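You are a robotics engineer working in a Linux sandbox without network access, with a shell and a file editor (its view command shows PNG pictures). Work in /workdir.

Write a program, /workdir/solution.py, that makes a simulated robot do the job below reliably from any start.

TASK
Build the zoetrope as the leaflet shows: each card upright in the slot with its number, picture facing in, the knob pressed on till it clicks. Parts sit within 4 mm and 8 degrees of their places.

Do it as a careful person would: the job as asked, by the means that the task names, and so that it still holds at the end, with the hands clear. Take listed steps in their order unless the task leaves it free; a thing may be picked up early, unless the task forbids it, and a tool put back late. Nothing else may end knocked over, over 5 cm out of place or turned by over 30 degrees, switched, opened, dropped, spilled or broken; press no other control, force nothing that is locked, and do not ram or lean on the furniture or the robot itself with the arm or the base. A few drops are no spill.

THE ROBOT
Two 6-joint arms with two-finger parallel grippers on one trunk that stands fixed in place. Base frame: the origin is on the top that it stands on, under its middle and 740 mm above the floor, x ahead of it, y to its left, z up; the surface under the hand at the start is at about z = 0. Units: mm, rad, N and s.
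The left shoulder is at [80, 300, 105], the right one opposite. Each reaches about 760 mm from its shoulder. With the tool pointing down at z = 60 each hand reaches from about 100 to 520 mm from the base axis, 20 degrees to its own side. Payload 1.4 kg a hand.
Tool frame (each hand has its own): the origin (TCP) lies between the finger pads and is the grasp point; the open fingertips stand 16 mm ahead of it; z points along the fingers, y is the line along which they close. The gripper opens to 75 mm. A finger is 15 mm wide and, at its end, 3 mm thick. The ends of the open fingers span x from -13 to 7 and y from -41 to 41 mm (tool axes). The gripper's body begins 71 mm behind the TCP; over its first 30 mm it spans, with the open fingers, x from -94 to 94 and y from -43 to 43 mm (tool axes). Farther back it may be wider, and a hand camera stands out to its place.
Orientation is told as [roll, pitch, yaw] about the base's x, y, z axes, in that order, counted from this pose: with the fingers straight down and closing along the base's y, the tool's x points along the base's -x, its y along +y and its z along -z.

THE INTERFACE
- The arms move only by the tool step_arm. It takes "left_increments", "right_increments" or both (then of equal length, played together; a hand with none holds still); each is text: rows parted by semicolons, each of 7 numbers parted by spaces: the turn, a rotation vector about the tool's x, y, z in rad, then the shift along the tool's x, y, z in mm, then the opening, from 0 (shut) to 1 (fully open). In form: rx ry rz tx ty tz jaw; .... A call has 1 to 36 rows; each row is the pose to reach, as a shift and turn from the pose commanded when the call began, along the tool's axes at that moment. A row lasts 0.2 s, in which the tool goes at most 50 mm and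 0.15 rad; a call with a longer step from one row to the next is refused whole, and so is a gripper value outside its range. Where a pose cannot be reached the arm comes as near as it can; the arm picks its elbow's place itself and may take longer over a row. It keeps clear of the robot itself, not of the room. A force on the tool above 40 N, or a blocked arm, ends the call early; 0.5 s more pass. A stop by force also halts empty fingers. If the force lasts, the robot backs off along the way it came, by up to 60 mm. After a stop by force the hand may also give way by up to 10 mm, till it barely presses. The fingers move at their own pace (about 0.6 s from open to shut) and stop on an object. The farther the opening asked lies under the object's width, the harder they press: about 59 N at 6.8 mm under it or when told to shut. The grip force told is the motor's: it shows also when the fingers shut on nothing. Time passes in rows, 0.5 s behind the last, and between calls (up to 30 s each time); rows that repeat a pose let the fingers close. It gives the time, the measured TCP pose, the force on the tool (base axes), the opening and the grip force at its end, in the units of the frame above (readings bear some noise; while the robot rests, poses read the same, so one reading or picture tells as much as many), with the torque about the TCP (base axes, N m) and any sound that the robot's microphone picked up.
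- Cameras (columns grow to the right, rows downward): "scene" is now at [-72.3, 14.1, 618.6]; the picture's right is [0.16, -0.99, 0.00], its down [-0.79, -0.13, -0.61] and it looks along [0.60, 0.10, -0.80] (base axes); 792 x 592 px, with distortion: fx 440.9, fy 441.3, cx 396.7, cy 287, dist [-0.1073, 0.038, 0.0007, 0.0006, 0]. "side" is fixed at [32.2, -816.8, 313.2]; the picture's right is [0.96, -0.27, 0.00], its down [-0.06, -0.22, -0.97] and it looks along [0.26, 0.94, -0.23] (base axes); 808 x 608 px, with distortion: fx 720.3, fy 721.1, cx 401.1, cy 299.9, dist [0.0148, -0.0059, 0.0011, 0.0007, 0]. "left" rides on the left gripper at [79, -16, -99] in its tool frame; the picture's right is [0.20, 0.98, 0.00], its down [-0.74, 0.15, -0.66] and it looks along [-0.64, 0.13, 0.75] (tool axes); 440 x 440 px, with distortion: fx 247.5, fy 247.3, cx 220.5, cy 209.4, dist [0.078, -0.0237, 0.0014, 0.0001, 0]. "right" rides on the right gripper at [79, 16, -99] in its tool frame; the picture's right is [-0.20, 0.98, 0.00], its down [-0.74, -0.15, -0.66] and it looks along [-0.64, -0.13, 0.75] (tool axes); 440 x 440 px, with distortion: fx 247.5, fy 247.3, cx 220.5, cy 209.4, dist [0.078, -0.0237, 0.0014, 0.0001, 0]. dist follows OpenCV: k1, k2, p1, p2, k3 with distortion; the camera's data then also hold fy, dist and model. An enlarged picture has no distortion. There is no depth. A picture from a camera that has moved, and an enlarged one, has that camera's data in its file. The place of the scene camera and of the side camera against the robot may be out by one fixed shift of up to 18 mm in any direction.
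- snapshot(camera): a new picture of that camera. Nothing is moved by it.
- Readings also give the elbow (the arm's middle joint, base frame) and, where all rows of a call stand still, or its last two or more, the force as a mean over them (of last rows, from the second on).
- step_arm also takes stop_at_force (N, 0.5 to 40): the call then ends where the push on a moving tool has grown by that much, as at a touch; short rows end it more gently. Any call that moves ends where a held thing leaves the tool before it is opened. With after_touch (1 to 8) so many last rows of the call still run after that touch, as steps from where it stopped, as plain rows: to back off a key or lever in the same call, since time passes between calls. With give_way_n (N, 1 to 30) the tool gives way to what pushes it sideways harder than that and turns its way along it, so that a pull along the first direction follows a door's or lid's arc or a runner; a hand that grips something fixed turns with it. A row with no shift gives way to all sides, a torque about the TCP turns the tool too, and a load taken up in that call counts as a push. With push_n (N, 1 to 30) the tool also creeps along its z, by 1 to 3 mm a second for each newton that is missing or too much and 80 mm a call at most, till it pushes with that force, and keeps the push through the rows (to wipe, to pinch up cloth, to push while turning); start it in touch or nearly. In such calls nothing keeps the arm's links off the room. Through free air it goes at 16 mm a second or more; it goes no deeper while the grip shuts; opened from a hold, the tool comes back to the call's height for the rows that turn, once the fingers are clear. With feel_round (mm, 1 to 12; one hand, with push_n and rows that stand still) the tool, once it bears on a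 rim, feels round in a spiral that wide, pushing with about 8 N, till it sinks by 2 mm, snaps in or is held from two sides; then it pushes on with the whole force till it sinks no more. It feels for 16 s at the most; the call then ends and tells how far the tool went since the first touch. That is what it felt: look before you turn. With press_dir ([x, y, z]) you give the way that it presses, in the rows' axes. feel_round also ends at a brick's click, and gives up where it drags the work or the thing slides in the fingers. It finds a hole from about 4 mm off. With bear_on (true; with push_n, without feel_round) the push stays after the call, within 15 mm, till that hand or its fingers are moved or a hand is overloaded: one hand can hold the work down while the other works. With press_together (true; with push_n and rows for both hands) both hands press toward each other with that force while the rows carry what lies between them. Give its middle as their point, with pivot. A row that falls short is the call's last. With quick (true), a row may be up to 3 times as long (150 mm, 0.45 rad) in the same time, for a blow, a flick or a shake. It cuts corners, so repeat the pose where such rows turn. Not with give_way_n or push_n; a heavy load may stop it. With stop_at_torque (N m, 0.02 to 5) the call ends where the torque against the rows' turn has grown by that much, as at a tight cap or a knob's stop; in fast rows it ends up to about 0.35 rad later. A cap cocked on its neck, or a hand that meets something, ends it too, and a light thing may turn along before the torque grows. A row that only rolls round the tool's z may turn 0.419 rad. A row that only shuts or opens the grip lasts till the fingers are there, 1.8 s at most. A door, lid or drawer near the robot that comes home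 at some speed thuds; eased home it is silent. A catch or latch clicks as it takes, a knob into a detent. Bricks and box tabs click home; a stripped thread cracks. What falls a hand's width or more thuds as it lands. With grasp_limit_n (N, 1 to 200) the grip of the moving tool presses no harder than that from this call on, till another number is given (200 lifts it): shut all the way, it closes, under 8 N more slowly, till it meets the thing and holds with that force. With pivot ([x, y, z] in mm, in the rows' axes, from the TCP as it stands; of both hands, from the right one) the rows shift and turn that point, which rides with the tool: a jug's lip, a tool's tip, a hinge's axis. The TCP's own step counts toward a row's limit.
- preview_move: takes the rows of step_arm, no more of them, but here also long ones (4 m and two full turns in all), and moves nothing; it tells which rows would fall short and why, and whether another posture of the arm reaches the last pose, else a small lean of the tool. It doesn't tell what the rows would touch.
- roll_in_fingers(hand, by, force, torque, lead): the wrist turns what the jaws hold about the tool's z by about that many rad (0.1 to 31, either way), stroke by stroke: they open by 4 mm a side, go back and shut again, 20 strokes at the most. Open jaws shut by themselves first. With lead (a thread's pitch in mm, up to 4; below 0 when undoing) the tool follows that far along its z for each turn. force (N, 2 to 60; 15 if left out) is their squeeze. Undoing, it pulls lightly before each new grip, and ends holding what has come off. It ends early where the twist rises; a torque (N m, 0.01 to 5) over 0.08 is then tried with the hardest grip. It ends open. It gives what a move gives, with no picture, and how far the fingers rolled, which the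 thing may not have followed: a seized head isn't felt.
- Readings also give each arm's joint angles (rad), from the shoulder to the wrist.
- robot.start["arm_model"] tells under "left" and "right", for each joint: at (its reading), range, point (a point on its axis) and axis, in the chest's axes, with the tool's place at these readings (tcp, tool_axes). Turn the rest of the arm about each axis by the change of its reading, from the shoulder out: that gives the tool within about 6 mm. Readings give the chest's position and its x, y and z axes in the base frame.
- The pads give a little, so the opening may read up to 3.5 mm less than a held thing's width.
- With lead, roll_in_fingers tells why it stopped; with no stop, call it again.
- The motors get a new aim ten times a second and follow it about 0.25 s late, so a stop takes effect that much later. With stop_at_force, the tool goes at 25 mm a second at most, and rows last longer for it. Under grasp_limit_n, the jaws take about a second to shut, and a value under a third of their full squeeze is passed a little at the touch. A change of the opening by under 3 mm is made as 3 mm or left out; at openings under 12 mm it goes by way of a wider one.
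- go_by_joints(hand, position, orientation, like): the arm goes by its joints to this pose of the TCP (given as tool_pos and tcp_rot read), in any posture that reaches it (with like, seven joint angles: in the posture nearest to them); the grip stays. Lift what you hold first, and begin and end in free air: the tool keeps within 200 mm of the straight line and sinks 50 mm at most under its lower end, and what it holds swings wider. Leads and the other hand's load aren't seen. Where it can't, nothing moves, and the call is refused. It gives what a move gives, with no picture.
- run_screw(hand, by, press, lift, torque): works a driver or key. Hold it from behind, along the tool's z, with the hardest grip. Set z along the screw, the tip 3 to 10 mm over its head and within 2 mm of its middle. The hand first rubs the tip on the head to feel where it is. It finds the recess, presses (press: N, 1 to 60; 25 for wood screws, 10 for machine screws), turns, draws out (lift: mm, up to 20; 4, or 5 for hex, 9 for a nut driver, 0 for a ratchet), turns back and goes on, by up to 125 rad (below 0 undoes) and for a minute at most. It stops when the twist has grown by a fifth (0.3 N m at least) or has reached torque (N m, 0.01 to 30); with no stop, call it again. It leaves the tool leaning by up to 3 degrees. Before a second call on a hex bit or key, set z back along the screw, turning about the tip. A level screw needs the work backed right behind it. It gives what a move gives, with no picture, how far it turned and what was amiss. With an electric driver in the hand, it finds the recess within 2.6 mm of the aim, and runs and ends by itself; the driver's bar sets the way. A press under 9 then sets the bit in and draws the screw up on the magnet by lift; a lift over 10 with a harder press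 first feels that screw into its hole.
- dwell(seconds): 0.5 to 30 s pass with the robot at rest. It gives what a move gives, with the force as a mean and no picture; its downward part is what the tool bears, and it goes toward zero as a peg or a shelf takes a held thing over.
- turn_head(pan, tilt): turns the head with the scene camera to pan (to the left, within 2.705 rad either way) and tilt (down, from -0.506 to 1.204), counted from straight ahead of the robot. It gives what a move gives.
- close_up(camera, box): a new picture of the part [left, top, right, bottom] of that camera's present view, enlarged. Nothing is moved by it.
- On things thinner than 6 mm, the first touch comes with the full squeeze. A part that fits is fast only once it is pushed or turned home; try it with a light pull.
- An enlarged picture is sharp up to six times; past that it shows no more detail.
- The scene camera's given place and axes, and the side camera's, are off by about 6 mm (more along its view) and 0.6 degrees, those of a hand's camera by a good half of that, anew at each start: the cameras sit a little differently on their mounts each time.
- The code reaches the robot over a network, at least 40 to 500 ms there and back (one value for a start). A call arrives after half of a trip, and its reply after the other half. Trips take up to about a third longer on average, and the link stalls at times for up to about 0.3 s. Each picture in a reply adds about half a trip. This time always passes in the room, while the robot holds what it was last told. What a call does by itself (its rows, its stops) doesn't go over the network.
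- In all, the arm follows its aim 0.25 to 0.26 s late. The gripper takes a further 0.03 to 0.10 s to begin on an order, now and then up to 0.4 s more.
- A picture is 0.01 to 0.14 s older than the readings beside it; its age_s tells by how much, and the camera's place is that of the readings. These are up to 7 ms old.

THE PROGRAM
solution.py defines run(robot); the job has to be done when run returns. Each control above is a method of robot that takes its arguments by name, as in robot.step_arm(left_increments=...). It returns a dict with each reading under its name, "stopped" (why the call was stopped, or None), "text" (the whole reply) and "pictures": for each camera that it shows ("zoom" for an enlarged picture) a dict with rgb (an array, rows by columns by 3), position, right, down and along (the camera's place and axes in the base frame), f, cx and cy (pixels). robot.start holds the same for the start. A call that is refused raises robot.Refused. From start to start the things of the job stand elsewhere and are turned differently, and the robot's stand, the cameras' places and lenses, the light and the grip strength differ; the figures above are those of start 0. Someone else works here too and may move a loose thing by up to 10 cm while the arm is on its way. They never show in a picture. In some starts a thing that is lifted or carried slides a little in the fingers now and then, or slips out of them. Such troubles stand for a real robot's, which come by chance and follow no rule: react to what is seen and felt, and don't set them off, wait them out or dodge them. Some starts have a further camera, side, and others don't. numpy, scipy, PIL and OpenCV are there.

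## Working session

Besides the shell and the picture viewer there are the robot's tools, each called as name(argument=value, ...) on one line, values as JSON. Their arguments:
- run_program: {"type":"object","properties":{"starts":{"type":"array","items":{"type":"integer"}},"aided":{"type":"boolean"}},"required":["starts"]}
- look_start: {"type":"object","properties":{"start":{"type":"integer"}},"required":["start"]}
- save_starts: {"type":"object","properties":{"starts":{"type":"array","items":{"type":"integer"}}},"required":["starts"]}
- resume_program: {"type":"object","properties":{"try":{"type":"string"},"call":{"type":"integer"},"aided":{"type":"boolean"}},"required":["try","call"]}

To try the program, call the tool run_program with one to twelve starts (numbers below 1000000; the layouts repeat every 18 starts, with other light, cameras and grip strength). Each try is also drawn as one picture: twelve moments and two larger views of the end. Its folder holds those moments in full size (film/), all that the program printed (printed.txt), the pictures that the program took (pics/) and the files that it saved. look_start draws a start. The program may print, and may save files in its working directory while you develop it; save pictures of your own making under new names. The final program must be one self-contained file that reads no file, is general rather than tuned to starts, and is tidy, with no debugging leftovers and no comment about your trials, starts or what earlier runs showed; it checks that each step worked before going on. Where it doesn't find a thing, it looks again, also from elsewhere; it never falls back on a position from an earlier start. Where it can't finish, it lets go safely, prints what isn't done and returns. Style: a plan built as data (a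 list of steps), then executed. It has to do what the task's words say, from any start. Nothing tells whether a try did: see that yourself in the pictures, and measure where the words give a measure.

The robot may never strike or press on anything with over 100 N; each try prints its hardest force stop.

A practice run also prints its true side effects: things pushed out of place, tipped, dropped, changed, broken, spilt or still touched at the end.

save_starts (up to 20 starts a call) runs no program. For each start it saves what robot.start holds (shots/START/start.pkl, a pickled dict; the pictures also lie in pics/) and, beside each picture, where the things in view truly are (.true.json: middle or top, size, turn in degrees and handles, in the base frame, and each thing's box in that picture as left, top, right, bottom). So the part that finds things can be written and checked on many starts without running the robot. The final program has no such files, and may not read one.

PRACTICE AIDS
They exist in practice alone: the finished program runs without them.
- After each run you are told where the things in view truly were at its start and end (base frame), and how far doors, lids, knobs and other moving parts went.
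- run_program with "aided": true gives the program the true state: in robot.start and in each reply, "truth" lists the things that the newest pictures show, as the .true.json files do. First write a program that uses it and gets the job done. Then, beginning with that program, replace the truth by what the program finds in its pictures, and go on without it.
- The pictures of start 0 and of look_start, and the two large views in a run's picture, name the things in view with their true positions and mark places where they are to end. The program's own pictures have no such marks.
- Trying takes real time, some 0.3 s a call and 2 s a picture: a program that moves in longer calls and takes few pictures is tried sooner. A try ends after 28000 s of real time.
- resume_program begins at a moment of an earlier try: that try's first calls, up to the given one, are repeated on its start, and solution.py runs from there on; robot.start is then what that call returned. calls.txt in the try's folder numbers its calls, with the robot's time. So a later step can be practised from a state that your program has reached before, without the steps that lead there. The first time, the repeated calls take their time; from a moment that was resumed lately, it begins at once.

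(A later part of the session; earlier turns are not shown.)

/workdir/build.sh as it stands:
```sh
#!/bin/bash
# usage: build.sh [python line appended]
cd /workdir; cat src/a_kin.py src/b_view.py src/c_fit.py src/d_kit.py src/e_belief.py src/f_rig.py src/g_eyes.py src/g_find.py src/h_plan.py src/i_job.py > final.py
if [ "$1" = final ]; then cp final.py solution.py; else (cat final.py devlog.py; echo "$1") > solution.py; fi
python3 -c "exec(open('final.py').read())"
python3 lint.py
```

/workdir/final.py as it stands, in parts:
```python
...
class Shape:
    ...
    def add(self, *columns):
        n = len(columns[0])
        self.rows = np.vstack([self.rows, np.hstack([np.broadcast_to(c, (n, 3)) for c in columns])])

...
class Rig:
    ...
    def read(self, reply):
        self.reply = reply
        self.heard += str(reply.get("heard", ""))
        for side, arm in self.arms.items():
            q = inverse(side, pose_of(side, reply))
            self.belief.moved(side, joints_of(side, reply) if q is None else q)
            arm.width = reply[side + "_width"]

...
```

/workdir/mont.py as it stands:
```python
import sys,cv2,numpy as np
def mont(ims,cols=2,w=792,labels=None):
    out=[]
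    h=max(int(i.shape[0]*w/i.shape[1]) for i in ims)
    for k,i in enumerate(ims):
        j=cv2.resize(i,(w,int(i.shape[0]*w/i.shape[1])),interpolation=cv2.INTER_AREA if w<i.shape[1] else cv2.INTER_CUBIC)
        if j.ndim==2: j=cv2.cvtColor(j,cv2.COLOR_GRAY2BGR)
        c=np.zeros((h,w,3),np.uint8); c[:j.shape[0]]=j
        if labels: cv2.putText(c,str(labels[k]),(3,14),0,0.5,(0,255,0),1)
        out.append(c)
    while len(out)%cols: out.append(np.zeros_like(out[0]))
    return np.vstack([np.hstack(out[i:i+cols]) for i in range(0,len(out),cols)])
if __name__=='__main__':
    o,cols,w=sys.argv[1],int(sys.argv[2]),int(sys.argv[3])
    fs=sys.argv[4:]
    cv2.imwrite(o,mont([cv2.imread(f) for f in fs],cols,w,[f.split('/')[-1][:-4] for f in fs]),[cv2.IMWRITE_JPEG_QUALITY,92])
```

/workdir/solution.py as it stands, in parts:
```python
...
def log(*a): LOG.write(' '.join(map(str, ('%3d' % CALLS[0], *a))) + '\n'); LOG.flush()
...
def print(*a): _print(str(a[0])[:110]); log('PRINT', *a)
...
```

```bash
cd /workdir && cat src/h_plan.py
```

```text
# ---------------------------------------------------------------- choosing grasps

LEANS = np.radians([-30, -20, -10, 0, 10, 15, 20, 25, 30, 35, 40, 45, 55, 60, 65, 75, 90, 105, 120])
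ROUND = [spun(k * math.pi / 12) for k in range(24)]
BACK = frame(None, -40 * EZ)
NUDGE = 9.0                     # from behind a leaning card to the back of an upright one


@dataclass
class Grasp:
    name: str
    side: str
    tool: np.ndarray            # the hand's frame in the part's
    goal: np.ndarray = None     # where the part is taken to
    cost: float = 0.0
    turned_over: bool = False
    presses: bool = False       # the fingers are shut and only bear on the part

    @property
    def width(self):
        if self.name in CARDS:
            return round(np.abs(self.tool[:2, 1]) @ (CARD_THICK, CARD_WIDTH), 1)
        return STEM if self.name == "knob" and self.tool[2, 2] > 0.7 else PARTS[self.name].width

    @property
    def by_edges(self):
        return self.name in CARDS and self.width > 20

    @property
    def opening(self):
        return 0.0 if self.presses else self.width + (9 if self.by_edges else 15)


def cheapest(grasps):
    return min((grasp for grasp in grasps if grasp.cost < math.inf), key=lambda grasp: grasp.cost, default=None)


def grip_frame(height, lean):
    R = tool_axes(0, lean)
    return frame(R, EZ * height - R @ PAD)


def plain_grasps(name, side):
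    """The grasps by which a part can be built in, each with its turn about the part's axis and its lean."""
    for lean, turn in product(LEANS, ROUND[6::12] if name in CARDS else ROUND):
        yield Grasp(name, side, turn @ grip_frame(PARTS[name].grip, lean), cost=2 * lean ** 2), turn, lean


def stem_grasps(side):
    """Grasps of the knob that leave its head free for the other hand."""
    return [Grasp("knob", side, turn @ grip_frame(3, math.pi + lean), cost=2 * lean ** 2) for turn, lean in product(ROUND, LEANS[:10])]


def card_grasps(name, side, pose):
    """Grasps of a fallen card. Those of its lower end cost less, since they leave its top free for the other hand."""
    for turn, angle, (height, way) in product(ROUND[6::12], np.radians(range(-90, 91, 15)), ((13, math.pi), (49, 0))):
        yield Grasp(name, side, turn @ grip_frame(height, way + angle), cost=height / 8)
    s = math.copysign(1, pose[2, 0])
    slope = math.atan2(s * pose[2, 1], s * pose[2, 0])
    rolls = {round(share * slope, 1) for share in (0, 0.5, 1) if abs(share * slope) < 0.7}
    for turn, lean, roll, height in product(ROUND[::12], np.radians(range(-72, 73, 12)), rolls, range(7, 56, 8)):
        tool = spun(roll) @ frame(rot(EY * s * math.pi / 2), EZ * height) @ turn @ grip_frame(0, lean)
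        reach = CARD_THICK / 2 + CARD_WIDTH / 2 * abs(math.sin(roll)) + apply(grip_frame(0, lean), FINGERTIP)[:, 2].min()
        cost = 3 + 8 * lean ** 2 + 5 * roll ** 2 + abs(height - 15) / 10 + 3 * (height > 25)
        yield Grasp(name, side, frame(None, -s * reach * spun(roll)[:3, 0]) @ tool, cost=cost)


def upper_points(name, pose):
    """Some points on the upper face of a part."""
    if name in CARDS:
        return block([math.copysign(CARD_THICK / 2, pose[2, 0])], (-10, 0, 10), (8, 20, 31, 42, 54))
    cloud = PARTS[name].shape.cloud
    top = cloud[cloud @ pose[2, :3] > (cloud @ pose[2, :3]).max() - 0.7]
    return (0.85 * top + 0.15 * top.mean(0))[::1 + len(top) // 16]


def nudges_of(name, side):
    """Ways to hold the fingertips behind the top of a card in the disc, ready to push it inward."""
    fingertips = np.linspace(block((-6.7, 5.4), (-2.8, 2.8), [17.2]), block((-30.4, 5.4), (-7.7, 7.7), [-10]), 28).reshape(-1, 3)
    for turn, lean, roll in product(ROUND, LEANS[3:11], np.radians(range(-90, 91, 30))):
        R = turn[:3, :3] @ tool_axes(0, lean) @ rot(EZ * roll)
        X = fingertips @ R.T
        level = X[:, 2].min() + 7
        x, y, _ = min(X[X[:, 2] < level], key=lambda point: point[0])
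        overhang = x - X[X[:, 2] < level + 6, 0].min()
        tool = SLOTS[name] @ frame(R, (CARD_THICK / 2 + NUDGE - x, -y, CARD_HEIGHT - level))
        yield Grasp("disc", side, tool, cost=2 * lean ** 2 + overhang, presses=True)


def presses_on(name, side, pose, points):
    """Ways to bear with the fingertips on some points of a part."""
    shape = PARTS[name].shape
    for turn, (lean, aside) in product(ROUND[::2], ((0, 0), (0.3, 0), (0.6, 0), (-0.3, 0), (-0.6, 0), (0, 0.5), (0, -0.5))):
        R = turn[:3, :3] @ rot(EX * aside) @ tool_axes(0, lean)
        tip = min(FINGERTIP @ R.T, key=lambda corner: corner[2]) if lean else R @ FINGERTIP.mean(0)
        for point in points:
            cost = 5 * (lean ** 2 + aside ** 2) + abs(point[1]) / 6 + abs(point[2] - shape.middle[2]) / 15
            yield Grasp(name, side, inv(pose) @ frame(R, apply(pose, point) - tip), cost=cost, presses=True)


def turned_away(grasp, goal):
    """How far (0..1) a card at a goal hides its picture from the other hand, whose camera guides it."""
    shown = goal[:3, 0] @ unit(goal[:3, 3] - FOOT[other(grasp.side)])
    return np.clip(1 - 3 * shown, 0, 1) if grasp.name in CARDS else 0.0


def free_length(name, tool):
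    """How far over a held part's foot the spindle may reach without meeting the hand."""
    heights = np.arange(0, 150, 2.0)
    X = apply(inv(tool), np.outer(heights, EZ))
    return heights[np.min([solid.distance(X) for solid in hand_shape(PARTS[name].width).solids], 0) < 6].min(initial=150)


class Planner(Finder):
    """Chooses hands, grasps and places to put things."""

    def __init__(self, robot):
        super().__init__(robot)
        self.failed_grasps = []

    def slot(self, name):
        return self.at("disc") @ SLOTS[name]

    def spindle_over(self, point):
        """How far the spindle reaches over a point; nothing unless the point is on its axis."""
        x, y, z = apply(inv(self.at("stand")), point)
        return max(SPINDLE_TIP - z, 0.0) if math.hypot(x, y) < 12 else 0.0

    def strain(self, side, T, width, cloud):
        """How awkward a pose is for a hand; infinite where it can't be taken."""
        q = self.belief.joints_for(side, T)
        if joint_margin(q) < 0.05 or q[2] < 0.6:
            return math.inf
        bodies = self.arm_bodies(side, q, width)[:4]
        rooms = (gap(bodies, cloud, 20) - 1, self.own_room(side, q, width) / 4, self.headroom(bodies[1:]) / 3 - 2)
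        if min(rooms) <= 0 or self.headroom(bodies[:1]) < -1.2:
            return math.inf
        posture = 0.15 / joint_margin(q) + 0.3 / (q[2] - 0.5) + 0.6 * q[4] ** 2 + 0.3 * q[5] ** 2
        return posture + sum(3 / room for room in rooms) + 0.5 * max(0.7 - self.headroom(bodies[:1], 5), 0)

    def rater(self, but=()):
        """A function for the strain of a grasp with its part at a pose and on the way down to it; it remembers its answers."""
        cloud, known = self.obstacles(("board", *but)), {}

        def rate(grasp, pose, rise):
            T = pose @ grasp.tool
            key = (grasp.side, rise, (T[:3].round(2) + 0.0).tobytes())
            if key not in known:
                known[key] = self.strain(grasp.side, raised(T, rise), grasp.opening, cloud)
                if known[key] < math.inf:
                    known[key] += self.strain(grasp.side, T, grasp.opening, cloud)
            return known[key]
        return rate

    def cost_to_take(self, grasp, pose, rate):
        T = pose @ grasp.tool
        if T[2, 2] > -0.6:
            return math.inf
        failed = [F for side, F in self.failed_grasps if side == grasp.side and math.dist(T[:3, 3], F[:3, 3]) < 40]
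        return grasp.cost + rate(grasp, pose, 40) + 25 * T[2, 1] ** 2 * (not grasp.presses) + sum(2 + 3 * (stride(T, F) < 60) for F in failed)

    def best_goal(self, grasp, goals, rate):
        """The cost of the easiest of a held part's allowed end poses, and that pose."""
        spindle = self.spindle_over(goals[0][:3, 3])
        if spindle and grasp.name == "knob" and grasp.tool[2, 2] > -0.55:
            return math.inf, goals[0]       # too slanted to press with
        drop = max(4.0, spindle - free_length(grasp.name, grasp.tool)) if spindle else 0.0
        rise = round(spindle - drop + 20) if spindle else 35
        costs = [rate(grasp, raised(goal, drop), rise) + drop / 15 + 6 * turned_away(grasp, goal) for goal in goals]
        return min(costs), goals[np.argmin(costs)]

    def choose(self, name, goals, start=None, rate=None):
        """The best grasp by which a part gets to one of the goals, or None. A held part has only its present grasp."""
        rate, grasps, ends = rate or self.rater([name]), [], {}
        if self.holder(name):
            grasp = Grasp(name, self.holder(name), inv(self.belief.place[name]))
            grasp.cost, grasp.goal = self.best_goal(grasp, goals, rate)
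            return cheapest([grasp])
        start = self.at(name) if start is None else start
        for side, over in product(self.empty_hands(), {False, PARTS[name].reversible}):
            for grasp, turn, lean in plain_grasps(name, side):
                cost = self.cost_to_take(grasp, start @ other_way_up(name) if over else start, rate)
                if cost < math.inf:
                    key = (side, lean) if len(goals) == len(ROUND) else len(ends)
                    if key not in ends:
                        onward, goal = self.best_goal(grasp, goals, rate)
                        ends[key] = (onward, goal @ turn)
                    grasps.append(replace(grasp, cost=cost + ends[key][0], goal=ends[key][1] @ inv(turn), turned_over=over))
        return cheapest(grasps)

    def choose_any(self, name):
        """The best grasp of a fallen card or an upturned knob, to be handed on."""
        rate, pose, grasps = self.rater([name]), self.at(name), []
        for side in self.empty_hands():
            grasps += card_grasps(name, side, pose) if name in CARDS else stem_grasps(side) * (name == "knob")
        return cheapest(replace(grasp, cost=self.cost_to_take(grasp, pose, rate), goal=raised(pose, 60)) for grasp in grasps)

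    def choose_touch(self, name, touches):
        """The best of some ways to put the fingertips to a part."""
        rate = self.rater([name])
        grasp = cheapest(replace(grasp, cost=self.cost_to_take(grasp, self.at(grasp.name), rate)) for grasp in touches)
        if not grasp:
            raise Trouble(f"no fingertip reaches the {name}")
        return grasp

    def choose_drag(self, name):
        """How to draw a part more into the open with the fingertips, or None."""
        pose, rate = self.at(name), self.rater([name])
        corners = apply(pose, np.vstack([solid.corners for solid in PARTS[name].shape.solids]))
        cloud = np.vstack([self.obstacles([name, "board"]), *(rod(a, b, r - 10, 9) for a, b, r in TRUNK)])
        shadow, ground = Solid([(x, y, z) for x, y, _ in corners for z in (-999, 999)]), corners[:, 2].min()
        cloud = cloud[(shadow.distance(cloud) < 130) & (cloud[:, 2] > ground + 3)]
        low = cloud[cloud[:, 2] < ground + 14]

        def room(shift):
            way = [shadow.distance(low - share * shift).min(initial=2) for share in np.linspace(0, 1, 12)]
            return (shadow.distance(cloud - shift) - 0.3 * (cloud[:, 2] - ground)).min(initial=25) + 3 * (min(way) - way[0])

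        presses = (grasp for side in self.empty_hands() for grasp in presses_on(name, side, pose, upper_points(name, pose)))
        presses = sorted((replace(grasp, cost=self.cost_to_take(grasp, pose, rate)) for grasp in presses), key=lambda grasp: grasp.cost)
        shifts = np.vstack([circle(far, 0, 24) for far in (25, 45, 65)])
        for shift in sorted(shifts, key=lambda shift: norm(shift) / 20 - room(shift))[:16]:
            way = [frame(None, share * shift) @ pose for share in (0.25, 0.5, 0.75, 1)]
            grasp = cheapest(replace(g, cost=g.cost + max(rate(g, T, 0) for T in way), goal=way[-1]) for g in presses[:40])
            if grasp and grasp.cost < 30:
                return grasp
        return None

    def turnings(self, name):
        """For each way that the disc may be turned: a card's slot (as a list of goals), the card's pose, and the rater of grasps."""
        now, cases = self.belief.place["disc"], []
        for turn in ROUND:
            self.belief.place["disc"] = now @ turn
            cases.append(([self.slot(name)], self.at(name), self.rater([name])))
        self.belief.place["disc"] = now
        return cases

    def meeting(self, name, cases):
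        """How the other hand takes a held part to bring it to a goal in one of the cases; the grasp's goal is where the hands meet."""
        giver, rate = self.holder(name), self.rater([name])
        given, taker = Grasp(name, giver, inv(self.belief.place[name])), other(giver)
        fingers, takes, options = points_of((given.tool, shape) for shape in (hand_shape(given.opening), self.arms[giver].camera)), [], []
        for take, _, _ in plain_grasps(name, taker):
            apart = gap([(take.tool, hand_shape(take.opening)), (take.tool, self.arms[taker].camera)], fingers)
            if apart > 8:
                takes.append(replace(take, cost=min(self.best_goal(take, goals, onward)[0] for goals, _, onward in cases) + 30 / apart))
        takes = sorted(takes, key=lambda take: take.cost)[:12]
        for point in block((230, 320), (-160, 0, 160), (170, 260)):
            risk = point[2] / 100 + 3 * (math.dist(point[:2], self.at("stand")[:2, 3]) < 150)
            for swing, lean, roll in product((-0.5, 0, 0.5), (0, 0.5, 1, 1.5), (-1.6, -0.8, 0, 0.8, 1.6)):
                pose = frame(tool_axes(bearing(point - FOOT[giver]) + swing, lean) @ rot(EZ * roll), point) @ inv(given.tool)
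                options += [replace(take, cost=take.cost + risk + rate(given, pose, 0) + rate(take, pose, 0), goal=pose)
                            for take in takes if joint_margin(self.belief.joints_for(taker, pose @ take.tool @ BACK)) > 0.15]
        for take in sorted((take for take in options if take.cost < math.inf), key=lambda take: take.cost):
            first, second = (self.arm_bodies(g.side, self.belief.joints_for(g.side, take.goal @ g.tool)) for g in (given, take))
            if min(gap(first[2:], points_of(second)), gap(second[2:], points_of(first))) > 35:
                return take
        return None

    def free_spots(self, name):
        """Some level places with room about them, in easy reach of one hand and if it can be of both."""
        radius, X = PARTS[name].shape.radius, apply(self.at("board"), block(range(-240, 160, 20), range(-400, 401, 20), [0]))
        uneven = self.floor(X, radius + 15) != self.floor(X, -radius - 15)
        room = cKDTree(self.obstacles([name, "board"])[:, :2]).query(X[:, :2])[0] - radius
        reach = {side: np.linalg.norm((X - foot)[:, :2], axis=1) for side, foot in FOOT.items()}
        near, far = reach.get(self.holder(name), np.minimum(*reach.values())), np.maximum(*reach.values())
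        cost = 0.6 * np.abs(near - 290) + 0.4 * (far - 420).clip(0) + (230 - X[:, 0]).clip(0) + 300 * uneven - np.minimum(room, 90)
        spots = []
        for k in np.argsort(cost):
            if len(spots) < 4 and room[k] > 20 and all(math.dist(X[k], spot) > 90 for spot in spots):
                spots.append(X[k])
        return spots

    def lying_at(self, name, spot, R=np.eye(3)):
        """The poses of a part that lies at a spot in an attitude, turned any way."""
        return [self.lay(name, turn[:3, :3] @ R, spot, spot + 1000 * EZ) for turn in ROUND]

    def detour(self, name, goals):
        """A grasp that takes a part to a free spot, upright if it can be, from where it can be taken to a goal."""
        spots = self.free_spots(name)
        for spot in spots:
            grasp = self.choose(name, self.lying_at(name, spot))
            if grasp and self.choose(name, goals, grasp.goal):
                return grasp
        for spot in spots:
            grasps = filter(None, (self.choose(name, [T]) for T in self.lying_at(name, spot, self.at(name)[:3, :3])[::2]))
            options = [(grasp.cost + onward.cost, grasp) for grasp in grasps for onward in [self.choose(name, goals, grasp.goal)] if onward]
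            if options:
                return min(options, key=lambda option: option[0])[1]
        return None

    def watch_from(self, side, point, busy):
        """Puts a hand where its camera sees a point from beside the other hand, and is clear of its `busy` poses."""
        worker = other(side)
        postures = [q for q in (self.belief.joints_for(worker, T) for T in busy) if q is not None]
        postures += [(a + b) / 2 for a, b in zip(postures, postures[1:])]
        arm = points_of(body for q in (None, *postures) for body in self.arm_bodies(worker, q))
        cloud, mount = self.obstacles(["board"]), self.belief.place[side + " camera"]
        own_view = bearing(point - apply(busy[-1], self.belief.place[worker + " camera"][:3, 3]))

        def cost(T):
            strain, sight = self.strain(side, T, FULL_OPENING, cloud), point - apply(T, mount[:3, 3])
            if strain == math.inf or not 0.95 < unit(sight) @ (T @ mount)[:3, 2]:
                return math.inf
            apart = gap(self.arm_bodies(side, self.belief.joints_for(side, T))[:4], arm, 100)
            angle = abs(wrap(bearing(sight) - own_view, math.pi))
            return strain / 2 + (100 / max(apart, 1)) ** 2 + 2 * (angle - 1.15) ** 2 + norm(sight) / 200 - 2 * unit(sight)[2]

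        best = min((T for _, T in self.viewpoints([side], point, (-0.6, -0.3, 0, 0.3, 0.6), (0.35, 0.55), (290, 350, 420))), key=cost)
        if cost(best) > 14:
            self.park(side)
        elif cost(self.at(side)) > cost(best) + 0.8 or math.dist(self.at(side + " camera")[:3, 3], point) < 260:
            self.travel(side, best, FULL_OPENING)
```

```bash
cd /workdir && cat src/f_rig.py; ls runs/030_start59 runs/028_start62 runs/027_start13
```

```text
# ---------------------------------------------------------------- moving

NOTHING = np.zeros((0, 3))
PARKED = {side: frame(tool_axes(1.35 * s, 0.6), (134, 630 * s, 240)) for side, s in SIDES.items()}
# The fixed parts of the robot as rods (end, end, radius): the mast, its foot, and each arm's plate and base.
TRUNK = [((36, 0, 0), (-154, 0, 450), 40), ((-2, 0, 0), (-2, 0, 15), 56),
         *(((60, 225 * s, 27), (60, 375 * s, 27), 42) for s in (-1, 1)), *(((60, 300 * s, 20), (60, 300 * s, 100), 55) for s in (-1, 1))]
SPARE_ROOM = 4.0


class Trouble(Exception):
    """Something did not go as it should."""


def joint_margin(q):
    return -1.0 if q is None else float(min((q - Q_LOW).min(), (Q_HIGH - q).min()))


def stride(A, B):
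    """The length of a move in mm, a turn counting by its arc at 330 mm."""
    step = inv(A) @ B
    return max(norm(step[:3, 3]), 330 * norm(rotvec(step[:3, :3])))


def paced(side, path, pace):
    """A joint path cut into rows of at most `pace` mm, with a gentle start and end."""
    poses = [forward(side, q) for q in path]
    way = np.cumsum([0] + [stride(A, B) / pace + 1e-6 for A, B in zip(poses, poses[1:])])
    speeds = np.ones(math.ceil(way[-1]) + 1)
    speeds[[0, -1]] = 0.5
    return np.array([np.interp(np.cumsum(speeds) / speeds.sum() * way[-1], way, joint) for joint in np.transpose(path)]).T


def drawn_back(side, q, level, back):
    """A posture like q, with the hand at least at a height and nearer to the shoulder."""
    T = forward(side, q)
    T = raised(T, max(0, level - T[2, 3]))
    for pull in range(back, 400, 30):
        new = inverse(side, frame(None, -pull * rot(EZ * q[0])[:, 0]) @ T)
        if new is not None:
            return np.clip(new, Q_LOW + 0.03, Q_HIGH - 0.03)
    return q


def points_of(bodies):
    return np.vstack([NOTHING] + [apply(T, shape.cloud) for T, shape in bodies])


def gap(bodies, cloud, least=40.0):
    for T, shape in bodies:
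        X = cloud - apply(T, shape.middle)
        X = apply(inv(T), cloud[dots(X, X) < (shape.radius + max(least, 0)) ** 2])
        if len(X):
            least = min(least, *(solid.distance(X).min() for solid in shape.solids))
    return least


class Arm:
    """One arm's last orders and readings, and what its joints lag by."""

    def __init__(self, side):
        self.side, self.camera, self.held, self.held_width = side, camera_shape(side), None, 0.0
        self.aim, self.in_step, self.jaw, self.width = None, False, FULL_OPENING, FULL_OPENING
        self.sag, self.friction = np.zeros(6), np.array([1.5, 3.5, 3.5, 9, 7, 8]) / 1000

    def row(self, T):
        step = inv(self.aim) @ T
        return " ".join(f"{v:.5f}" for v in (*rotvec(step[:3, :3]), *step[:3, 3], self.jaw / FULL_OPENING))


class Rig:
    """The robot's arms and cameras, tied to the belief."""

    def __init__(self, robot):
        self.robot, self.belief, self.lenses, self.heard = robot, Belief(), {}, ""
        self.arms, self.spare_room = {side: Arm(side) for side in SIDES}, SPARE_ROOM
        self.at = self.belief.at
        for camera in CAMERAS:
            picture = robot.start["pictures"].get(camera) or robot.snapshot(camera=camera)["pictures"][camera]
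            self.lenses[camera] = (*lens_of(picture), np.array(picture["rgb"].shape[1::-1]))
            if camera in SIDES:
                pose = pose_of(camera, robot.start)
                self.belief.put_arm(camera, inverse(camera, pose), inv(pose) @ camera_frame(picture))
                self.arms[camera].aim = pose
            else:
                self.belief.put("mast", None, frame(), doubt_of(0, 9))
                self.belief.put("head", "mast", camera_frame(picture))
                self.belief.put("scene camera", "head", frame(), doubt_of(0.012, (5, 5, 8)))
        self.read(robot.start)

    def read(self, reply):
        self.reply = reply
        self.heard += str(reply.get("heard", ""))
        for side, arm in self.arms.items():
            q = inverse(side, pose_of(side, reply))
            self.belief.moved(side, joints_of(side, reply) if q is None else q)
            arm.width = reply[side + "_width"]

    def holder(self, name):
        return next((side for side, arm in self.arms.items() if arm.held == name), None)

    def empty_hands(self):
        return [side for side, arm in self.arms.items() if not arm.held]

    # Room

    def arm_bodies(self, side, q=None, width=None):
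        """Hand, camera, wrist, forearm, upper arm and base, as (frame, shape)."""
        belief, arm = self.belief, self.arms[side]
        *points, T = links(side, (belief.joints[side] if q is None else q) + belief.offsets[side])
        foot = belief.place[side + " foot"] @ frame(None, -FOOT[side])
        hand = foot @ T @ belief.place[side + " wrist"] @ belief.place[side]
        limbs = [(foot @ pointing(a, b), shape) for a, b, shape in zip(points, points[1:], LINKS)]
        fingers = hand_shape(round(arm.width if width is None else width, 1))
        return [(hand, fingers), (hand, arm.camera), *limbs[::-1], (frame(None, FOOT[side] * (1, 1, 0)), ARM_BASE)]

    def things(self, but=()):
        return [(self.at(name), shape) for name, shape in self.belief.shape.items() if name not in but]

    def obstacles(self, but=()):
        return points_of(self.things(but))

    def floor(self, X, margin=0.0):
        if "board" not in self.belief.shape:
            return np.zeros(np.shape(X)[:-1])
        board = self.at("board")
        over = (np.abs(apply(inv(board), X)[..., :2]) < BOARD_HALF + margin).all(-1)
        return board[2, 3] - BOARD_THICK * ~over

    def headroom(self, bodies, margin=1.5):
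        X = points_of(bodies)
        return float((X[:, 2] - self.floor(X, margin)).min())

    def own_room(self, side, q, width, shift=0.0):
        """How much nearer the robot would let a hand come to its own body."""
        shoulder, elbow, wrist, cross, T = links(side, q)
        balls = hand_balls(side, round(width))
        X = np.vstack([apply(T, balls[:, :3]), cross, np.linspace(wrist, elbow, 8)[:3]])[:, None] + shift
        starts, ends, radii = map(np.array, zip(*TRUNK, (shoulder, elbow, 46), (FOOT[other(side)], FOOT[other(side)] + UPPER * EZ, 85)))
        along = np.clip(dots(X - starts, ends - starts) / dots(ends - starts, ends - starts), 0, 1)[..., None]
        apart = (np.linalg.norm(X - starts - along * (ends - starts), axis=-1) - radii).min(1)
        return float((apart - (*balls[:, 3], 51, 43, 36, 36)).min()) - self.spare_room

    def room(self, side, q, cloud, width, shy_of=NOTHING):
        """The clearance of an arm and its load in a posture; it keeps twice as far from the points that it is shy of."""
        bodies, held = self.arm_bodies(side, q, width)[:4], self.arms[side].held
        if held:
            bodies.append((bodies[0][0] @ self.belief.place[held], self.belief.shape[held]))
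        return min(gap(bodies, cloud), gap(bodies, shy_of, 80) / 2, self.headroom(bodies), 2 * self.own_room(side, q, width))

    # Moving

    def take_aim(self, side, rise=0.0):
        """Orders a pose outright, since rows count from the last order, which is unknown at first and after a stop."""
        q = self.belief.joints[side]
        T = forward(side, drawn_back(side, q, forward(side, q)[2, 3] + rise, 0))
        angles = Rotation.from_matrix(T[:3, :3] @ DOWN).as_euler("xyz")
        self.read(self.robot.go_by_joints(hand=side, position=T[:3, 3].tolist(), orientation=angles.tolist()))
        self.arms[side].aim, self.arms[side].in_step = T, True

    def ease_off(self, side):
        """Takes a hand a little away from the robot's body, if it is as near to it as it may come."""
        arm, q = self.arms[side], self.belief.joints[side]
        if self.own_room(side, q, arm.width) < 5:
            shift = max(circle(8, 6), key=lambda shift: self.own_room(side, q, arm.width, shift))
            self.send(side, [frame(None, shift) @ arm.aim] * 2)

    def drive(self, side, path, pace=34.0, jaw=None, free=True, rest=None, press=0.0, start=None):
        """Follows a joint path, making up for the joints' friction, lateness and load; at its end it may press down (N)."""
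        arm, way, poses = self.arms[side], np.zeros(6), []
        arm.jaw = arm.jaw if jaw is None or arm.held else jaw
        start = self.belief.joints[side] if start is None else start
        rows = paced(side, [start, *path], pace)
        rest = (3 if pace > 10 else 1) if rest is None else rest
        rows = np.vstack([start, rows] + [rows[-1]] * (rest + 1))
        weight = PARTS[arm.held].weight if arm.held else 0.0
        for before, q, after in zip(rows, rows[1:], rows[2:]):
            way = np.clip(way + (q - before) / 0.0008, -1, 1)
            load = give(side, q, PAD, EZ * (weight - press * (q == before).all()))
            aim = q + arm.sag + arm.friction * way + LATENESS * (after - before) / 2 + load
            poses.append(forward(side, np.clip(aim, Q_LOW, Q_HIGH)))
        self.send(side, poses)
        if free and self.reply[side + "_ft_force"][2] < 6:
            miss = np.clip(rows[-1] - self.belief.joints[side], -0.008, 0.008) * (np.abs(way) == 1)
            arm.sag += 0.3 * miss
            arm.friction = np.clip(arm.friction + 0.12 * miss * way, 0, 0.03)

    def send(self, side, poses, **options):
        arm, rows = self.arms[side], []
        for A, B in zip([arm.aim, *poses], poses):
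            n = math.ceil(stride(A, B) / 48 + 1e-6)
            rows += [blend(A, B, (k + 1) / n) for k in range(n)]
        while rows:
            call, rows = rows[:36], rows[36:]
            self.read(self.robot.step_arm(**{side + "_increments": "; ".join(map(arm.row, call))}, **options))
            arm.aim = call[-1]
            if self.reply["stopped"] or "out of reach" in self.reply["text"]:
                arm.aim, arm.in_step = pose_of(side, self.reply), False
                raise Trouble(f"the {side} arm stopped: {self.reply['stopped'] or 'out of reach'}")

    def grip(self, side, jaw, **options):
        arm = self.arms[side]
        arm.jaw = jaw
        self.send(side, [arm.aim] * 2, **options)

    def line(self, side, *goals, **options):
        """Takes the hand along straight lines through true poses."""
        poses, path = (self.at(side), *goals), []
        for A, B in zip(poses, poses[1:]):
            n = math.ceil(stride(A, B) / 8 + 0.01)
            path += [self.belief.joints_for(side, blend(A, B, (k + 1) / n)) for k in range(n)]
        if min(map(joint_margin, path)) < -0.05:
            raise Trouble(f"the {side} arm can't reach")
        self.drive(side, path, **options)

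    def route(self, side, goal, jaw):
        """The shortest of some joint paths, rising ever higher, that keeps clear of everything."""
        start, arm = self.belief.joints[side], self.arms[side]
        about = (self.obstacles([arm.held]), arm.width if jaw is None or arm.held else jaw, points_of(self.arm_bodies(other(side))))
        ends = [(forward(side, q)[:3, 3], self.room(side, q, *about)) for q in (start, goal)]

        def clear(q, margin):
            p = forward(side, q)[:3, 3]
            return self.room(side, q, *about) > min(margin, *(room - 3 + margin * math.dist(p, end) / 200 for end, room in ends))

        top = max(end[2] for end, _ in ends)
        detours = sorted(product((0, 40, 90, 150, 220), (0, 70, 150)), key=sum)
        for margin, (rise, back) in product((25, 12), [(-1000, 0), *detours, *product((-60, -130), (0, -60))]):
            stops = [start, drawn_back(side, start, top + rise, back), drawn_back(side, goal, top + rise, back), goal]
            path = [q for a, b in zip(stops, stops[1:]) for q in np.linspace(a, b, math.ceil(norm(b - a) / 0.05) + 1)[1:]]
            if all(clear(q, margin) for q in path[2::4] + path):
                return path + [goal]
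        return None

    def travel(self, side, T, jaw=None, **options):
        goal = self.belief.joints_for(side, T)
        if joint_margin(goal) < -0.1:
            raise Trouble(f"the {side} arm can't reach")
        goal = np.clip(goal, Q_LOW + 0.02, Q_HIGH - 0.02)
        crowded = not self.arms[other(side)].held and gap(self.arm_bodies(side, goal), points_of(self.arm_bodies(other(side)))) < 35
        path = not crowded and self.route(side, goal, jaw)
        if not path and T is not PARKED[side]:
            self.park(other(side))
            path = self.route(side, goal, jaw)
        if not path:
            raise Trouble(f"the {side} arm has no clear way")
        self.drive(side, path, jaw=jaw, **options)

    def travel_to_best(self, poses, cost):
        """Takes an open hand to the cheapest of some (hand, pose). Gives that hand."""
        costs = [cost(*pose) for pose in poses]
        if min(costs, default=math.inf) == math.inf:
            raise Trouble("there is no room for a hand to look from")
        side, T = poses[np.argmin(costs)]
        self.travel(side, T, FULL_OPENING)
        return side

    def park(self, side, **options):
        if stride(PARKED[side], self.at(side)) > 40:
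            self.travel(side, PARKED[side], **options)
runs/027_start13:
dbg

runs/028_start62:
dbg

runs/030_start59:
dbg
```

```bash
cd /workdir && cat > lint.py <<'E'
import ast, re
s = open('final.py').read(); t = ast.parse(s)
names = set()
for n in t.body:
    if isinstance(n, (ast.FunctionDef, ast.ClassDef)):
        names.add(n.name)
        if isinstance(n, ast.ClassDef):
            names |= {m.name for m in n.body if isinstance(m, ast.FunctionDef) and not m.name.startswith('__')}
    elif isinstance(n, ast.Assign):
        names |= {x.id for tg in n.targets for x in ast.walk(tg) if isinstance(x, ast.Name)}
    elif isinstance(n, (ast.Import, ast.ImportFrom)):
        names |= {a.asname or a.name for a in n.names}
print('unused:', sorted(k for k in names if k != 'run' and len(re.findall(r'\b%s\b' % k, s)) < 2), 'lines', s.count('\n'), 'longest', max(map(len, s.split('\n'))))
E
cat > sum.sh <<'E'
#!/bin/bash
cd /workdir; for d in "$@"; do echo "== $d"; grep "PRINT\|heard\|CRASH\|STOPPED\|REFUSED\|DRAG\|MEET\|REFOUND\|CLOSER\|SKEW\|TIP\|PUTDOWN\| END" $d/log.txt | sed "s/ \['stopped.*//; s/  */ /g" | cut -c1-${W:-120}; done
E
cat > seg.sh <<'E'
#!/bin/bash
cd /workdir; awk -v a=$2 -v b=$3 '$1>=a && $1<=b' runs/$1/log.txt | grep -v "see+ .* disc\|${X:-zzzz}" | sed 's/ dq \[[^]]*\]//; s/ [0-9.]*s$//; s/  */ /g; s/\[ /[/g; s/ \]/]/g; s/score //; s/step //' | cut -c1-150
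E
cat > pic.sh <<'E'
#!/bin/bash
cd /workdir; R=$1; C=$2; W=$3; shift 3; python3 mont.py v/m.png $C $W $(for n in "$@"; do f=$(printf "runs/$R/dbg/%03d.jpg" $n); [ -f $f ] && echo $f; done)
E
chmod +x *.sh; ./build.sh final; cp solution.py bak/solution_030.py; cat src/d_kit.py | sed -n 1,140p
```

```text
unused: [] lines 2617 longest 152


# ---------------------------------------------------------------- the kit (mm; each part's origin is the middle of its foot)

BOARD_HALF, BOARD_THICK = np.array([160.0, 400.0]), 10.0
SPINDLE_TIP, STEM = 140.2, 13.9
SLOT_ANGLE, SLOT_RADIUS, SLOT_FLOOR, DISC_TOP, NUMBER_RADIUS = math.pi / 6, 68.1, 3.2, 13.4, 55.0
CARD_THICK, CARD_WIDTH, CARD_HEIGHT = 3.0, 32.0, 62.0
NUMBERS = range(1, 13)
CARDS = [f"card {n}" for n in NUMBERS]
STACK = ["collar", "disc", "sleeve", "ring", "washer", "knob"]

# Outlines of the digits 0 to 9, as (x, y) pairs of letters on a grid from a to z.
DIGITS = (
    "lziyfveqejfeibkaoarctevivputtwpz lvovqrqipgnelekfjkjs",
    "pzkzeverkukeeeeavavepe",
    "iyfwesjslunvpupropfgedeavavekelguovquvtxqz",
    "lzhxesislvnvpupqopkpklpkqiqgoemekfihehfcibpatcvfvjrnuquusyoz",
    "oznydjdfofoasasfwfwjtjtz osojij",
    "fzeljllmomqkqhpfnekfihehfdiblaqbudvgvktpqrmrkqkvuvuz",
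    "lzixfuepejfgiclaoarbudvgvkunrqnqjpjsmvouqtuurypz lmomqkqgofmejhjk",
    "vzezevqvjhianapkvv",
    "lzhyfverhnekegeehboasbvevksnuqvutwry llolqkqgoelejgjj mvovptpqnplpkrku",
    "ozlzhxfveseohkmjqkpgnelejgfggckanarcufvjvqtvsx mvouqsponmkojqku",
)


def numeral(n, height):
    """Closed outlines of a number around the origin, with the ink on their left."""
    text = str(n)
    return [((np.array(list(loop.encode())).reshape(-1, 2) - 109.5) / 25 + (0.77 * (k - (len(text) - 1) / 2), 0)) * height
            for k, digit in enumerate(text) for loop in DIGITS[int(digit)].split()]


def inked(loops, xy):
    """How much of each point (x, y) closed outlines cover, 0 to 1."""
    sheet = np.zeros((800, 800), np.uint8)
    cv2.fillPoly(sheet, [np.round(loop * 5 + 400).astype(np.int32) for loop in loops], 255)
    return sample(cv2.GaussianBlur(sheet, (0, 0), 2.5), xy * 5 + 400) / np.float32(255)


def slot_frame(n):
    """Where card n stands in the disc. A card's picture faces along its -x."""
    return spun(math.pi / 2 - SLOT_ANGLE * (n - 1)) @ frame(None, (SLOT_RADIUS, 0, SLOT_FLOOR))


SLOTS = {name: slot_frame(n) for name, n in zip(CARDS, NUMBERS)}


def dial():
    return [loop + slot_frame(n)[:2, 0] * NUMBER_RADIUS for n in NUMBERS for loop in numeral(n, 11 if n < 10 else 9)]


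def bored(shape, r, z, up=1):
    shape.rim(r, z, (0, up), (-1, 0), (ANY, NONE, ANY))
    return shape


def bush_shape(cue, r, height, bore, creases=(0, 3)):
    shape = Shape(1.0)
    shape.turned([(r - 0.6, 0), (r, 0.6), (r, height - 0.6), (r - 0.6, height)], cue, creases)
    return bored(bored(shape, bore, 0, -1), bore, height)


def knob_shape():
    shape = Shape(1.0)
    shape.turned([(STEM / 2, 0), (STEM / 2, 12.15)], DARK, skip=(0, 1))
    shape.rim(STEM / 2, 0, (0, -1), (1, 0), (ANY, DARK, NONE))
    shape.turned([(11.55, 12.15), (12.5, 20.9), (8.96, 25)], ANY)
    shape.backdrops = shape.solids[1:]
    return bored(shape, 3.5, 0, -1)


def stand_shape():
    shape = Shape(2.5)
    shape.turned([(54.8, 0), (54.8, 6.6), (53.85, 8), (10.9, 16.2)], DARK, skip=(3,))
    shape.turned([(11.3, 16.2), (11.3, 22)], ANY, skip=(0, 1))
    shape.turned([(3, z) for z in np.linspace(22, 122, 11)], ANY, skip=range(11))
    shape.pitch = 1.0
    shape.turned([(3, 122), (3, 137.1), (1.1, SPINDLE_TIP)], ANY, skip=(0,))
    return shape


def band(shape, inner, outer, low, high, pieces):
    half = math.tan(math.pi / pieces)
    piece = np.array([(r, s * r * half, z) for r in (inner, outer) for s in (-1, 1) for z in (low, high)])
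    shape.solids += [Solid(apply(spun(2 * math.pi * k / pieces), piece)) for k in range(pieces)]


def ring_shape():
    shape = Shape(2.5)
    shape.rim(77.35, 0, (0, -1), (1, 0), (RED, RED, NONE))
    shape.rim(77.35, 9, (1, 0), (0, 1), (RED, RED, NONE))
    shape.rim(63.9, 9, (0, 1), (-1, 0), (RED, NONE, NONE))
    shape.turned([(12.75, 5.4), (12.75, 23.2), (11.95, 24)], RED, creases=(2,), skip=(0,))
    band(shape, 64, 76.6, 0, 9, 18)
    for k in range(3):
        turn = rot(EZ * math.radians(30 + 120 * k))
        shape.solids.append(Solid(block((12, 64), (-2.87, 2.87), (5.4, 8.75)) @ turn.T))
        for s in (-1, 1):
            shape.line((16, 2.87 * s, 8.75), (58, 2.87 * s, 8.75), EZ, EY * s, (RED, NONE, NONE), turn)
    X = np.array([circle(r, 7.5, 360) for r in range(24, 54, 3)])
    spoke = block((0, 70), (-3.2, 3.2), (0,))[[0, 1, 3, 2]]
    shape.pattern = X, 1 - inked([apply(spun(math.radians(a)), spoke)[:, :2] for a in (30, 150, 270)], X[..., :2])
    return bored(shape, 3.2, 24)


def disc_shape():
    shape = Shape(3.0)
    shape.turned([(77.4, 0), (77.4, 4)], RED)
    shape.turned([(13.95, SLOT_FLOOR), (13.95, 33), (12.95, 34)], ANY, creases=(2,), skip=(0,))
    band(shape, 46, 74, SLOT_FLOOR, DISC_TOP, 12)
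    for k in range(12):
        for x, y, face in ((74, 18, EX), (46, 11, -EX), (64.85, 14, (1, 0, 0.6)), (71.5, 14, (-1, 0, 0.6))):
            shape.line((x, -y, DISC_TOP), (x, y, DISC_TOP), EZ, face, (RED, NONE, RED), rot(EZ * k * SLOT_ANGLE))
    for loop in dial():
        shape.printed(np.insert(loop[::-1], 2, DISC_TOP + 0.2, axis=1), EZ, RED)
    X = np.array([circle(r, DISC_TOP, 360) for r in range(48, 63)])
    shape.pattern = X, inked(dial(), X[..., :2])
    return bored(shape, 3.2, 34)


def card_number(n, s):
    """The outlines of the number on a card's front (s = -1) or back (s = 1), and the height of their middle."""
    return (numeral(n, 13.4), 52.5) if s < 0 else (numeral(n, 17.2 if n < 10 else 15.2), 48.6)


def card_shape(n=None):
    shape, water = Shape(2.5), 20.8
    for s, cue in ((-1, DARK), (1, WHITE)) if n else ():
        loops, z = card_number(n, s)
        for loop in loops:
            shape.printed(np.insert(loop * (s, 1) + (0, z), 0, 1.5 * s, axis=1), EX * s, cue)
    shape.pitch = 1.5
    for s, cues in ((-1, (ANY, SLATE, WHITE)), (1, (SLATE, SLATE, NONE))):
        shape.line((1.5 * s, -16, CARD_HEIGHT), (1.5 * s, 16, CARD_HEIGHT), EX * s, EZ, cues)
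        shape.line((1.5 * s, -16, 0), (1.5 * s, 16, 0), EX * s, -EZ, (ANY, ANY, NONE))
        for t in (-1, 1):
            shape.line((1.5 * s, 16 * t, water), (1.5 * s, 16 * t, CARD_HEIGHT), EX * s, EY * t, cues)
            shape.line((1.5 * s, 16 * t, 0), (1.5 * s, 16 * t, water), EX * s, EY * t, (ANY, ANY, NONE))
```

```bash
cd /workdir && cat src/a_kin.py src/e_belief.py; cat mont.py ed.py; df -h . | tail -1; free -g; nproc
```

```text
import math
from contextlib import suppress
from dataclasses import dataclass, replace
from functools import cached_property, lru_cache
from itertools import chain, cycle, product

import numpy as np
import cv2
from scipy.spatial import ConvexHull, cKDTree
from scipy.spatial.transform import Rotation

EX, EY, EZ = np.eye(3)
DOWN = np.diag([-1.0, 1.0, -1.0])


# ---------------------------------------------------------------- geometry

def rot(v):
    return cv2.Rodrigues(np.asarray(v, float))[0]


def rotvec(R):
    return Rotation.from_matrix(R).as_rotvec()


def frame(R=None, p=(0, 0, 0)):
    T = np.eye(4)
    if R is not None:
        T[:3, :3] = R
    T[:3, 3] = p
    return T


def inv(T):
    return frame(T[:3, :3].T, -T[:3, :3].T @ T[:3, 3])


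def apply(T, X):
    return np.asarray(X, float) @ T[:3, :3].T + T[:3, 3]


def norm(v):
    return float(np.linalg.norm(v))


def unit(v):
    return np.asarray(v, float) / max(norm(v), 1e-12)


def wrap(a, period=2 * math.pi):
    return (a + period / 2) % period - period / 2


def pointing(a, b):
    """A frame at a whose z points to b."""
    z = unit(np.subtract(b, a))
    x = unit(np.cross(EY if abs(z[1]) < 0.9 else EX, z))
    return frame(np.array([x, np.cross(z, x), z]).T, a)


def spun(angle):
    return frame(rot(EZ * angle))


def raised(T, height):
    return frame(None, EZ * height) @ T


def blend(A, B, share):
    step = inv(A) @ B
    return A @ frame(rot(rotvec(step[:3, :3]) * share), step[:3, 3] * share)


def bearing(v):
    return math.atan2(v[1], v[0])


def tilt(T):
    return math.acos(max(-1.0, min(1.0, T[2, 2])))


def tool_axes(heading, lean):
    """Fingers down, closing across the heading, then leaned to point along it."""
    return rot(EZ * heading) @ rot(-EY * lean) @ DOWN


# ---------------------------------------------------------------- arm kinematics

FOOT = {"left": np.array([60.0, 300.0, 105.0]), "right": np.array([60.0, -300.0, 105.0])}
SHOULDER, UPPER, FORE, FORE_BEND, WRIST = 20.0, 264.0, math.hypot(245, 60), math.atan2(60, 245), 74.0
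WRIST_TO_TCP = np.array([44.0, 0.0, 166.25])
Q_LOW = np.array([-2.58, -1.535, 0.035, -1.535, -1.535, -2.059])
Q_HIGH = np.array([2.58, 2.059, 3.054, 1.535, 1.535, 2.059])
STIFFNESS = np.array([80, 80, 80, 10, 10, 10]) * 1000.0     # N mm a radian
LATENESS = np.array([0, 0, 0, 0.47, 0.47, 0.47])            # rows by which the wrist trails the rest


def joints_of(side, reading):
    s = 1 if side == "left" else -1
    q = reading[side + "_joint angles"]
    return np.array([-s * q[0], q[1], q[3], q[4], s * (q[5] - math.pi / 2), s * q[6]])


def links(side, q):
    """Shoulder, elbow, the two wrist points, and the tool's frame."""
    turn = rot(EZ * q[0])
    fore = q[1] + q[2] - FORE_BEND
    shoulder = FOOT[side] + turn[:, 0] * SHOULDER
    elbow = shoulder + turn @ [UPPER * math.sin(q[1]), 0, UPPER * math.cos(q[1])]
    wrist = elbow + turn @ [FORE * math.sin(fore), 0, FORE * math.cos(fore)]
    pitched = turn @ rot(EY * (q[1] + q[2] + q[3] - math.pi))
    cross = wrist - pitched[:, 2] * WRIST
    R = pitched @ rot(EX * q[4]) @ rot(EZ * q[5]) @ DOWN
    return shoulder, elbow, wrist, cross, frame(R, cross + R @ WRIST_TO_TCP)


def forward(side, q):
    return links(side, q)[4]


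def inverse(side, T):
    """Joint angles for a tool frame (limits not checked), or None beyond the arm's length."""
    R = T[:3, :3]
    w = T[:3, 3] - R @ WRIST_TO_TCP - FOOT[side]
    turn = math.atan2(w[1], w[0])
    M = rot(-EZ * turn) @ R @ DOWN
    pitch, swing, roll = math.atan2(M[0, 2], M[2, 2]), -math.asin(max(-1, min(1, M[1, 2]))), math.atan2(M[1, 0], M[1, 1])
    r = math.hypot(w[0], w[1]) - SHOULDER + WRIST * math.sin(pitch)
    z = w[2] + WRIST * math.cos(pitch)
    c = (r * r + z * z - UPPER ** 2 - FORE ** 2) / (2 * UPPER * FORE)
    if abs(c) >= 1:
        return None
    bend = math.acos(c)
    q1 = math.atan2(r, z) - math.atan2(FORE * math.sin(bend), UPPER + FORE * c)
    q2 = bend + FORE_BEND
    return np.array([turn, q1, q2, wrap(pitch + math.pi - q1 - q2), swing, roll])


def give(side, q, point, force):
    """How far beyond q the joints have to aim for a point of the tool to push with a force."""
    here = apply(forward(side, q), point)
    return np.array([(apply(forward(side, q + 1e-4 * axis), point) - here) @ force for axis in np.eye(6)]) / 1e-4 / STIFFNESS


def pose_of(side, reading):
    R = Rotation.from_euler("xyz", reading[side + "_tcp_rot"]).as_matrix() @ DOWN
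    return frame(R, reading[side + "_tool_pos"])


# ---------------------------------------------------------------- what is known of where things are

def doubt_of(turn, shift):
    """A pose's covariance from the deviations of its turn (rad) and shift (mm), each one number or three."""
    return np.diag(np.concatenate([np.broadcast_to(turn, 3), np.broadcast_to(shift, 3)]).astype(float) ** 2)


class Belief:
    """A tree of frames with one joint covariance of their errors (a Kalman filter).

    An arm is the chain foot, joints (with unknown offsets), wrist, hand. The hand's own link stands for play, and is
    forgotten as the arm moves.
    """
    PLAY, DRIFT = doubt_of(0.004, 0.7), doubt_of(0.007, 2.5)

    def __init__(self):
        self.parent, self.place, self.rows, self.shape = {}, {}, {}, {}
        self.joints, self.offsets = {}, {}
        self.P = np.zeros((0, 0))

    def put(self, name, parent, T, doubt=doubt_of(0, 0), shape=None):
        if name not in self.rows:
            self.rows[name] = slice(len(self.P), len(self.P) + 6)
            self.P = np.pad(self.P, (0, 6))
        self.P[self.rows[name]] = self.P[:, self.rows[name]] = 0
        self.parent[name], self.place[name] = parent, T
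        self.loosen(name, doubt)
        if shape:
            self.shape[name] = shape

    def put_arm(self, side, q, mount):
        self.joints[side], self.offsets[side] = q, np.zeros(6)
        self.put(side + " foot", None, frame(None, FOOT[side]), doubt_of(0.008, 3))
        self.put(side + " joints", side + " foot", None, doubt_of(0.02, 0.03))
        self.put(side + " wrist", side + " joints", frame(), doubt_of(0.03, 6))
        self.put(side, side + " wrist", frame(), self.PLAY)
        self.put(side + " camera", side, mount, doubt_of(0.005, (2.5, 2.5, 4.5)))

    def loosen(self, name, doubt):
        self.P[self.rows[name], self.rows[name]] += doubt

    def shift(self, name, move, doubt=0):
        """Moves a frame along its own axes."""
        rows, A = self.rows[name], adjoint(inv(move))
        self.place[name] = self.place[name] @ move
        self.P[rows] = A @ self.P[rows]
        self.P[:, rows] = self.P[:, rows] @ A.T
        self.loosen(name, doubt)

    def moved(self, side, q):
        way, self.joints[side] = norm(q - self.joints[side]), q
        kept = math.exp(-way / 0.12)
        self.P[self.rows[side]] *= kept
        self.P[:, self.rows[side]] *= kept
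        self.place[side] = blend(frame(), self.place[side], kept)
        self.loosen(side, self.PLAY * (1 - kept ** 2))
        self.loosen(side + " wrist", self.DRIFT * min(way, 1.5) * min(3 * way, 1))

    def link(self, name):
        if self.place[name] is not None:
            return self.place[name]
        side = name.split()[0]
        return frame(None, -FOOT[side]) @ forward(side, self.joints[side] + self.offsets[side])

    def at(self, name):
        return frame() if name is None else self.at(self.parent[name]) @ self.link(name)

    def rates(self, name):
        """How a frame moves, in its own axes, with each error of the state."""
        if name is None:
            return np.zeros((6, len(self.P)))
        J, own = adjoint(inv(self.link(name))) @ self.rates(self.parent[name]), np.eye(6)
        if self.place[name] is None:
            side = name.split()[0]
            q = self.joints[side] + self.offsets[side]
            steps = [inv(forward(side, q)) @ forward(side, q + 1e-5 * axis) for axis in own]
            own = np.array([[S[2, 1], S[0, 2], S[1, 0], *S[:3, 3]] for S in steps]).T / 1e-5
        J[:, self.rows[name]] += own
        return J

    def between(self, base, name):
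        T = inv(self.at(base)) @ self.at(name)
        return T, self.rates(name) - adjoint(inv(T)) @ self.rates(base)

    def deviation(self, base, name):
        """How far (mm) a frame's origin may well be from where it is thought to be against another."""
        J = self.between(base, name)[1][3:]
        return math.sqrt(max(np.linalg.eigvalsh(J @ self.P @ J.T)[-1], 0))

    def attach(self, name, parent):
        self.place[name], J = self.between(parent, name)
        self.parent[name] = parent
        self.P[self.rows[name]] = J @ self.P
        self.P[:, self.rows[name]] = self.P @ J.T

    def learn(self, J, information, pull, noise):
        gain = self.P @ J.T @ np.linalg.inv(np.eye(6) + information @ (J @ self.P @ J.T + noise))
        self.P = self.P - gain @ information @ (J @ self.P)
        self.P = (self.P + self.P.T) / 2
        change = gain @ pull
        for name, rows in self.rows.items():
            if self.place[name] is None:
                self.offsets[name.split()[0]] += change[rows]
            else:
                self.place[name] = self.place[name] @ twisted(change[rows])

    def joints_for(self, side, T):
        """The joint readings at which a hand truly is at T, or None."""
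        tool = self.place[side + " wrist"] @ self.place[side]
        q = inverse(side, frame(None, FOOT[side]) @ inv(self.place[side + " foot"]) @ T @ inv(tool))
        return None if q is None else q - self.offsets[side]
import sys,cv2,numpy as np
def mont(ims,cols=2,w=792,labels=None):
    out=[]
    h=max(int(i.shape[0]*w/i.shape[1]) for i in ims)
    for k,i in enumerate(ims):
        j=cv2.resize(i,(w,int(i.shape[0]*w/i.shape[1])),interpolation=cv2.INTER_AREA if w<i.shape[1] else cv2.INTER_CUBIC)
        if j.ndim==2: j=cv2.cvtColor(j,cv2.COLOR_GRAY2BGR)
        c=np.zeros((h,w,3),np.uint8); c[:j.shape[0]]=j
        if labels: cv2.putText(c,str(labels[k]),(3,14),0,0.5,(0,255,0),1)
        out.append(c)
    while len(out)%cols: out.append(np.zeros_like(out[0]))
    return np.vstack([np.hstack(out[i:i+cols]) for i in range(0,len(out),cols)])
if __name__=='__main__':
    o,cols,w=sys.argv[1],int(sys.argv[2]),int(sys.argv[3])
    fs=sys.argv[4:]
    cv2.imwrite(o,mont([cv2.imread(f) for f in fs],cols,w,[f.split('/')[-1][:-4] for f in fs]),[cv2.IMWRITE_JPEG_QUALITY,92])
def sub(f, a, b):
    f = '/workdir/' + (f if '.' in f else 'src/' + f + '.py')
    s = open(f).read(); assert s.count(a) == 1, (f, a, s.count(a)); open(f, 'w').write(s.replace(a, b))
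def between(f, a, z, b):
    """replaces from the start of a up to (not including) z"""
    f = '/workdir/' + (f if '.' in f else 'src/' + f + '.py')
    s = open(f).read(); assert s.count(a) == 1, (f, a, s.count(a)); i = s.index(a); j = s.index(z, i + len(a)) if z else len(s)
    open(f, 'w').write(s[:i] + b + s[j:])
/dev/vda        252G  3.9G   78G   5% /
               total        used        free      shared  buff/cache   available
Mem:               3           0           3           0           0           3
Swap:              0           0           0
2
```

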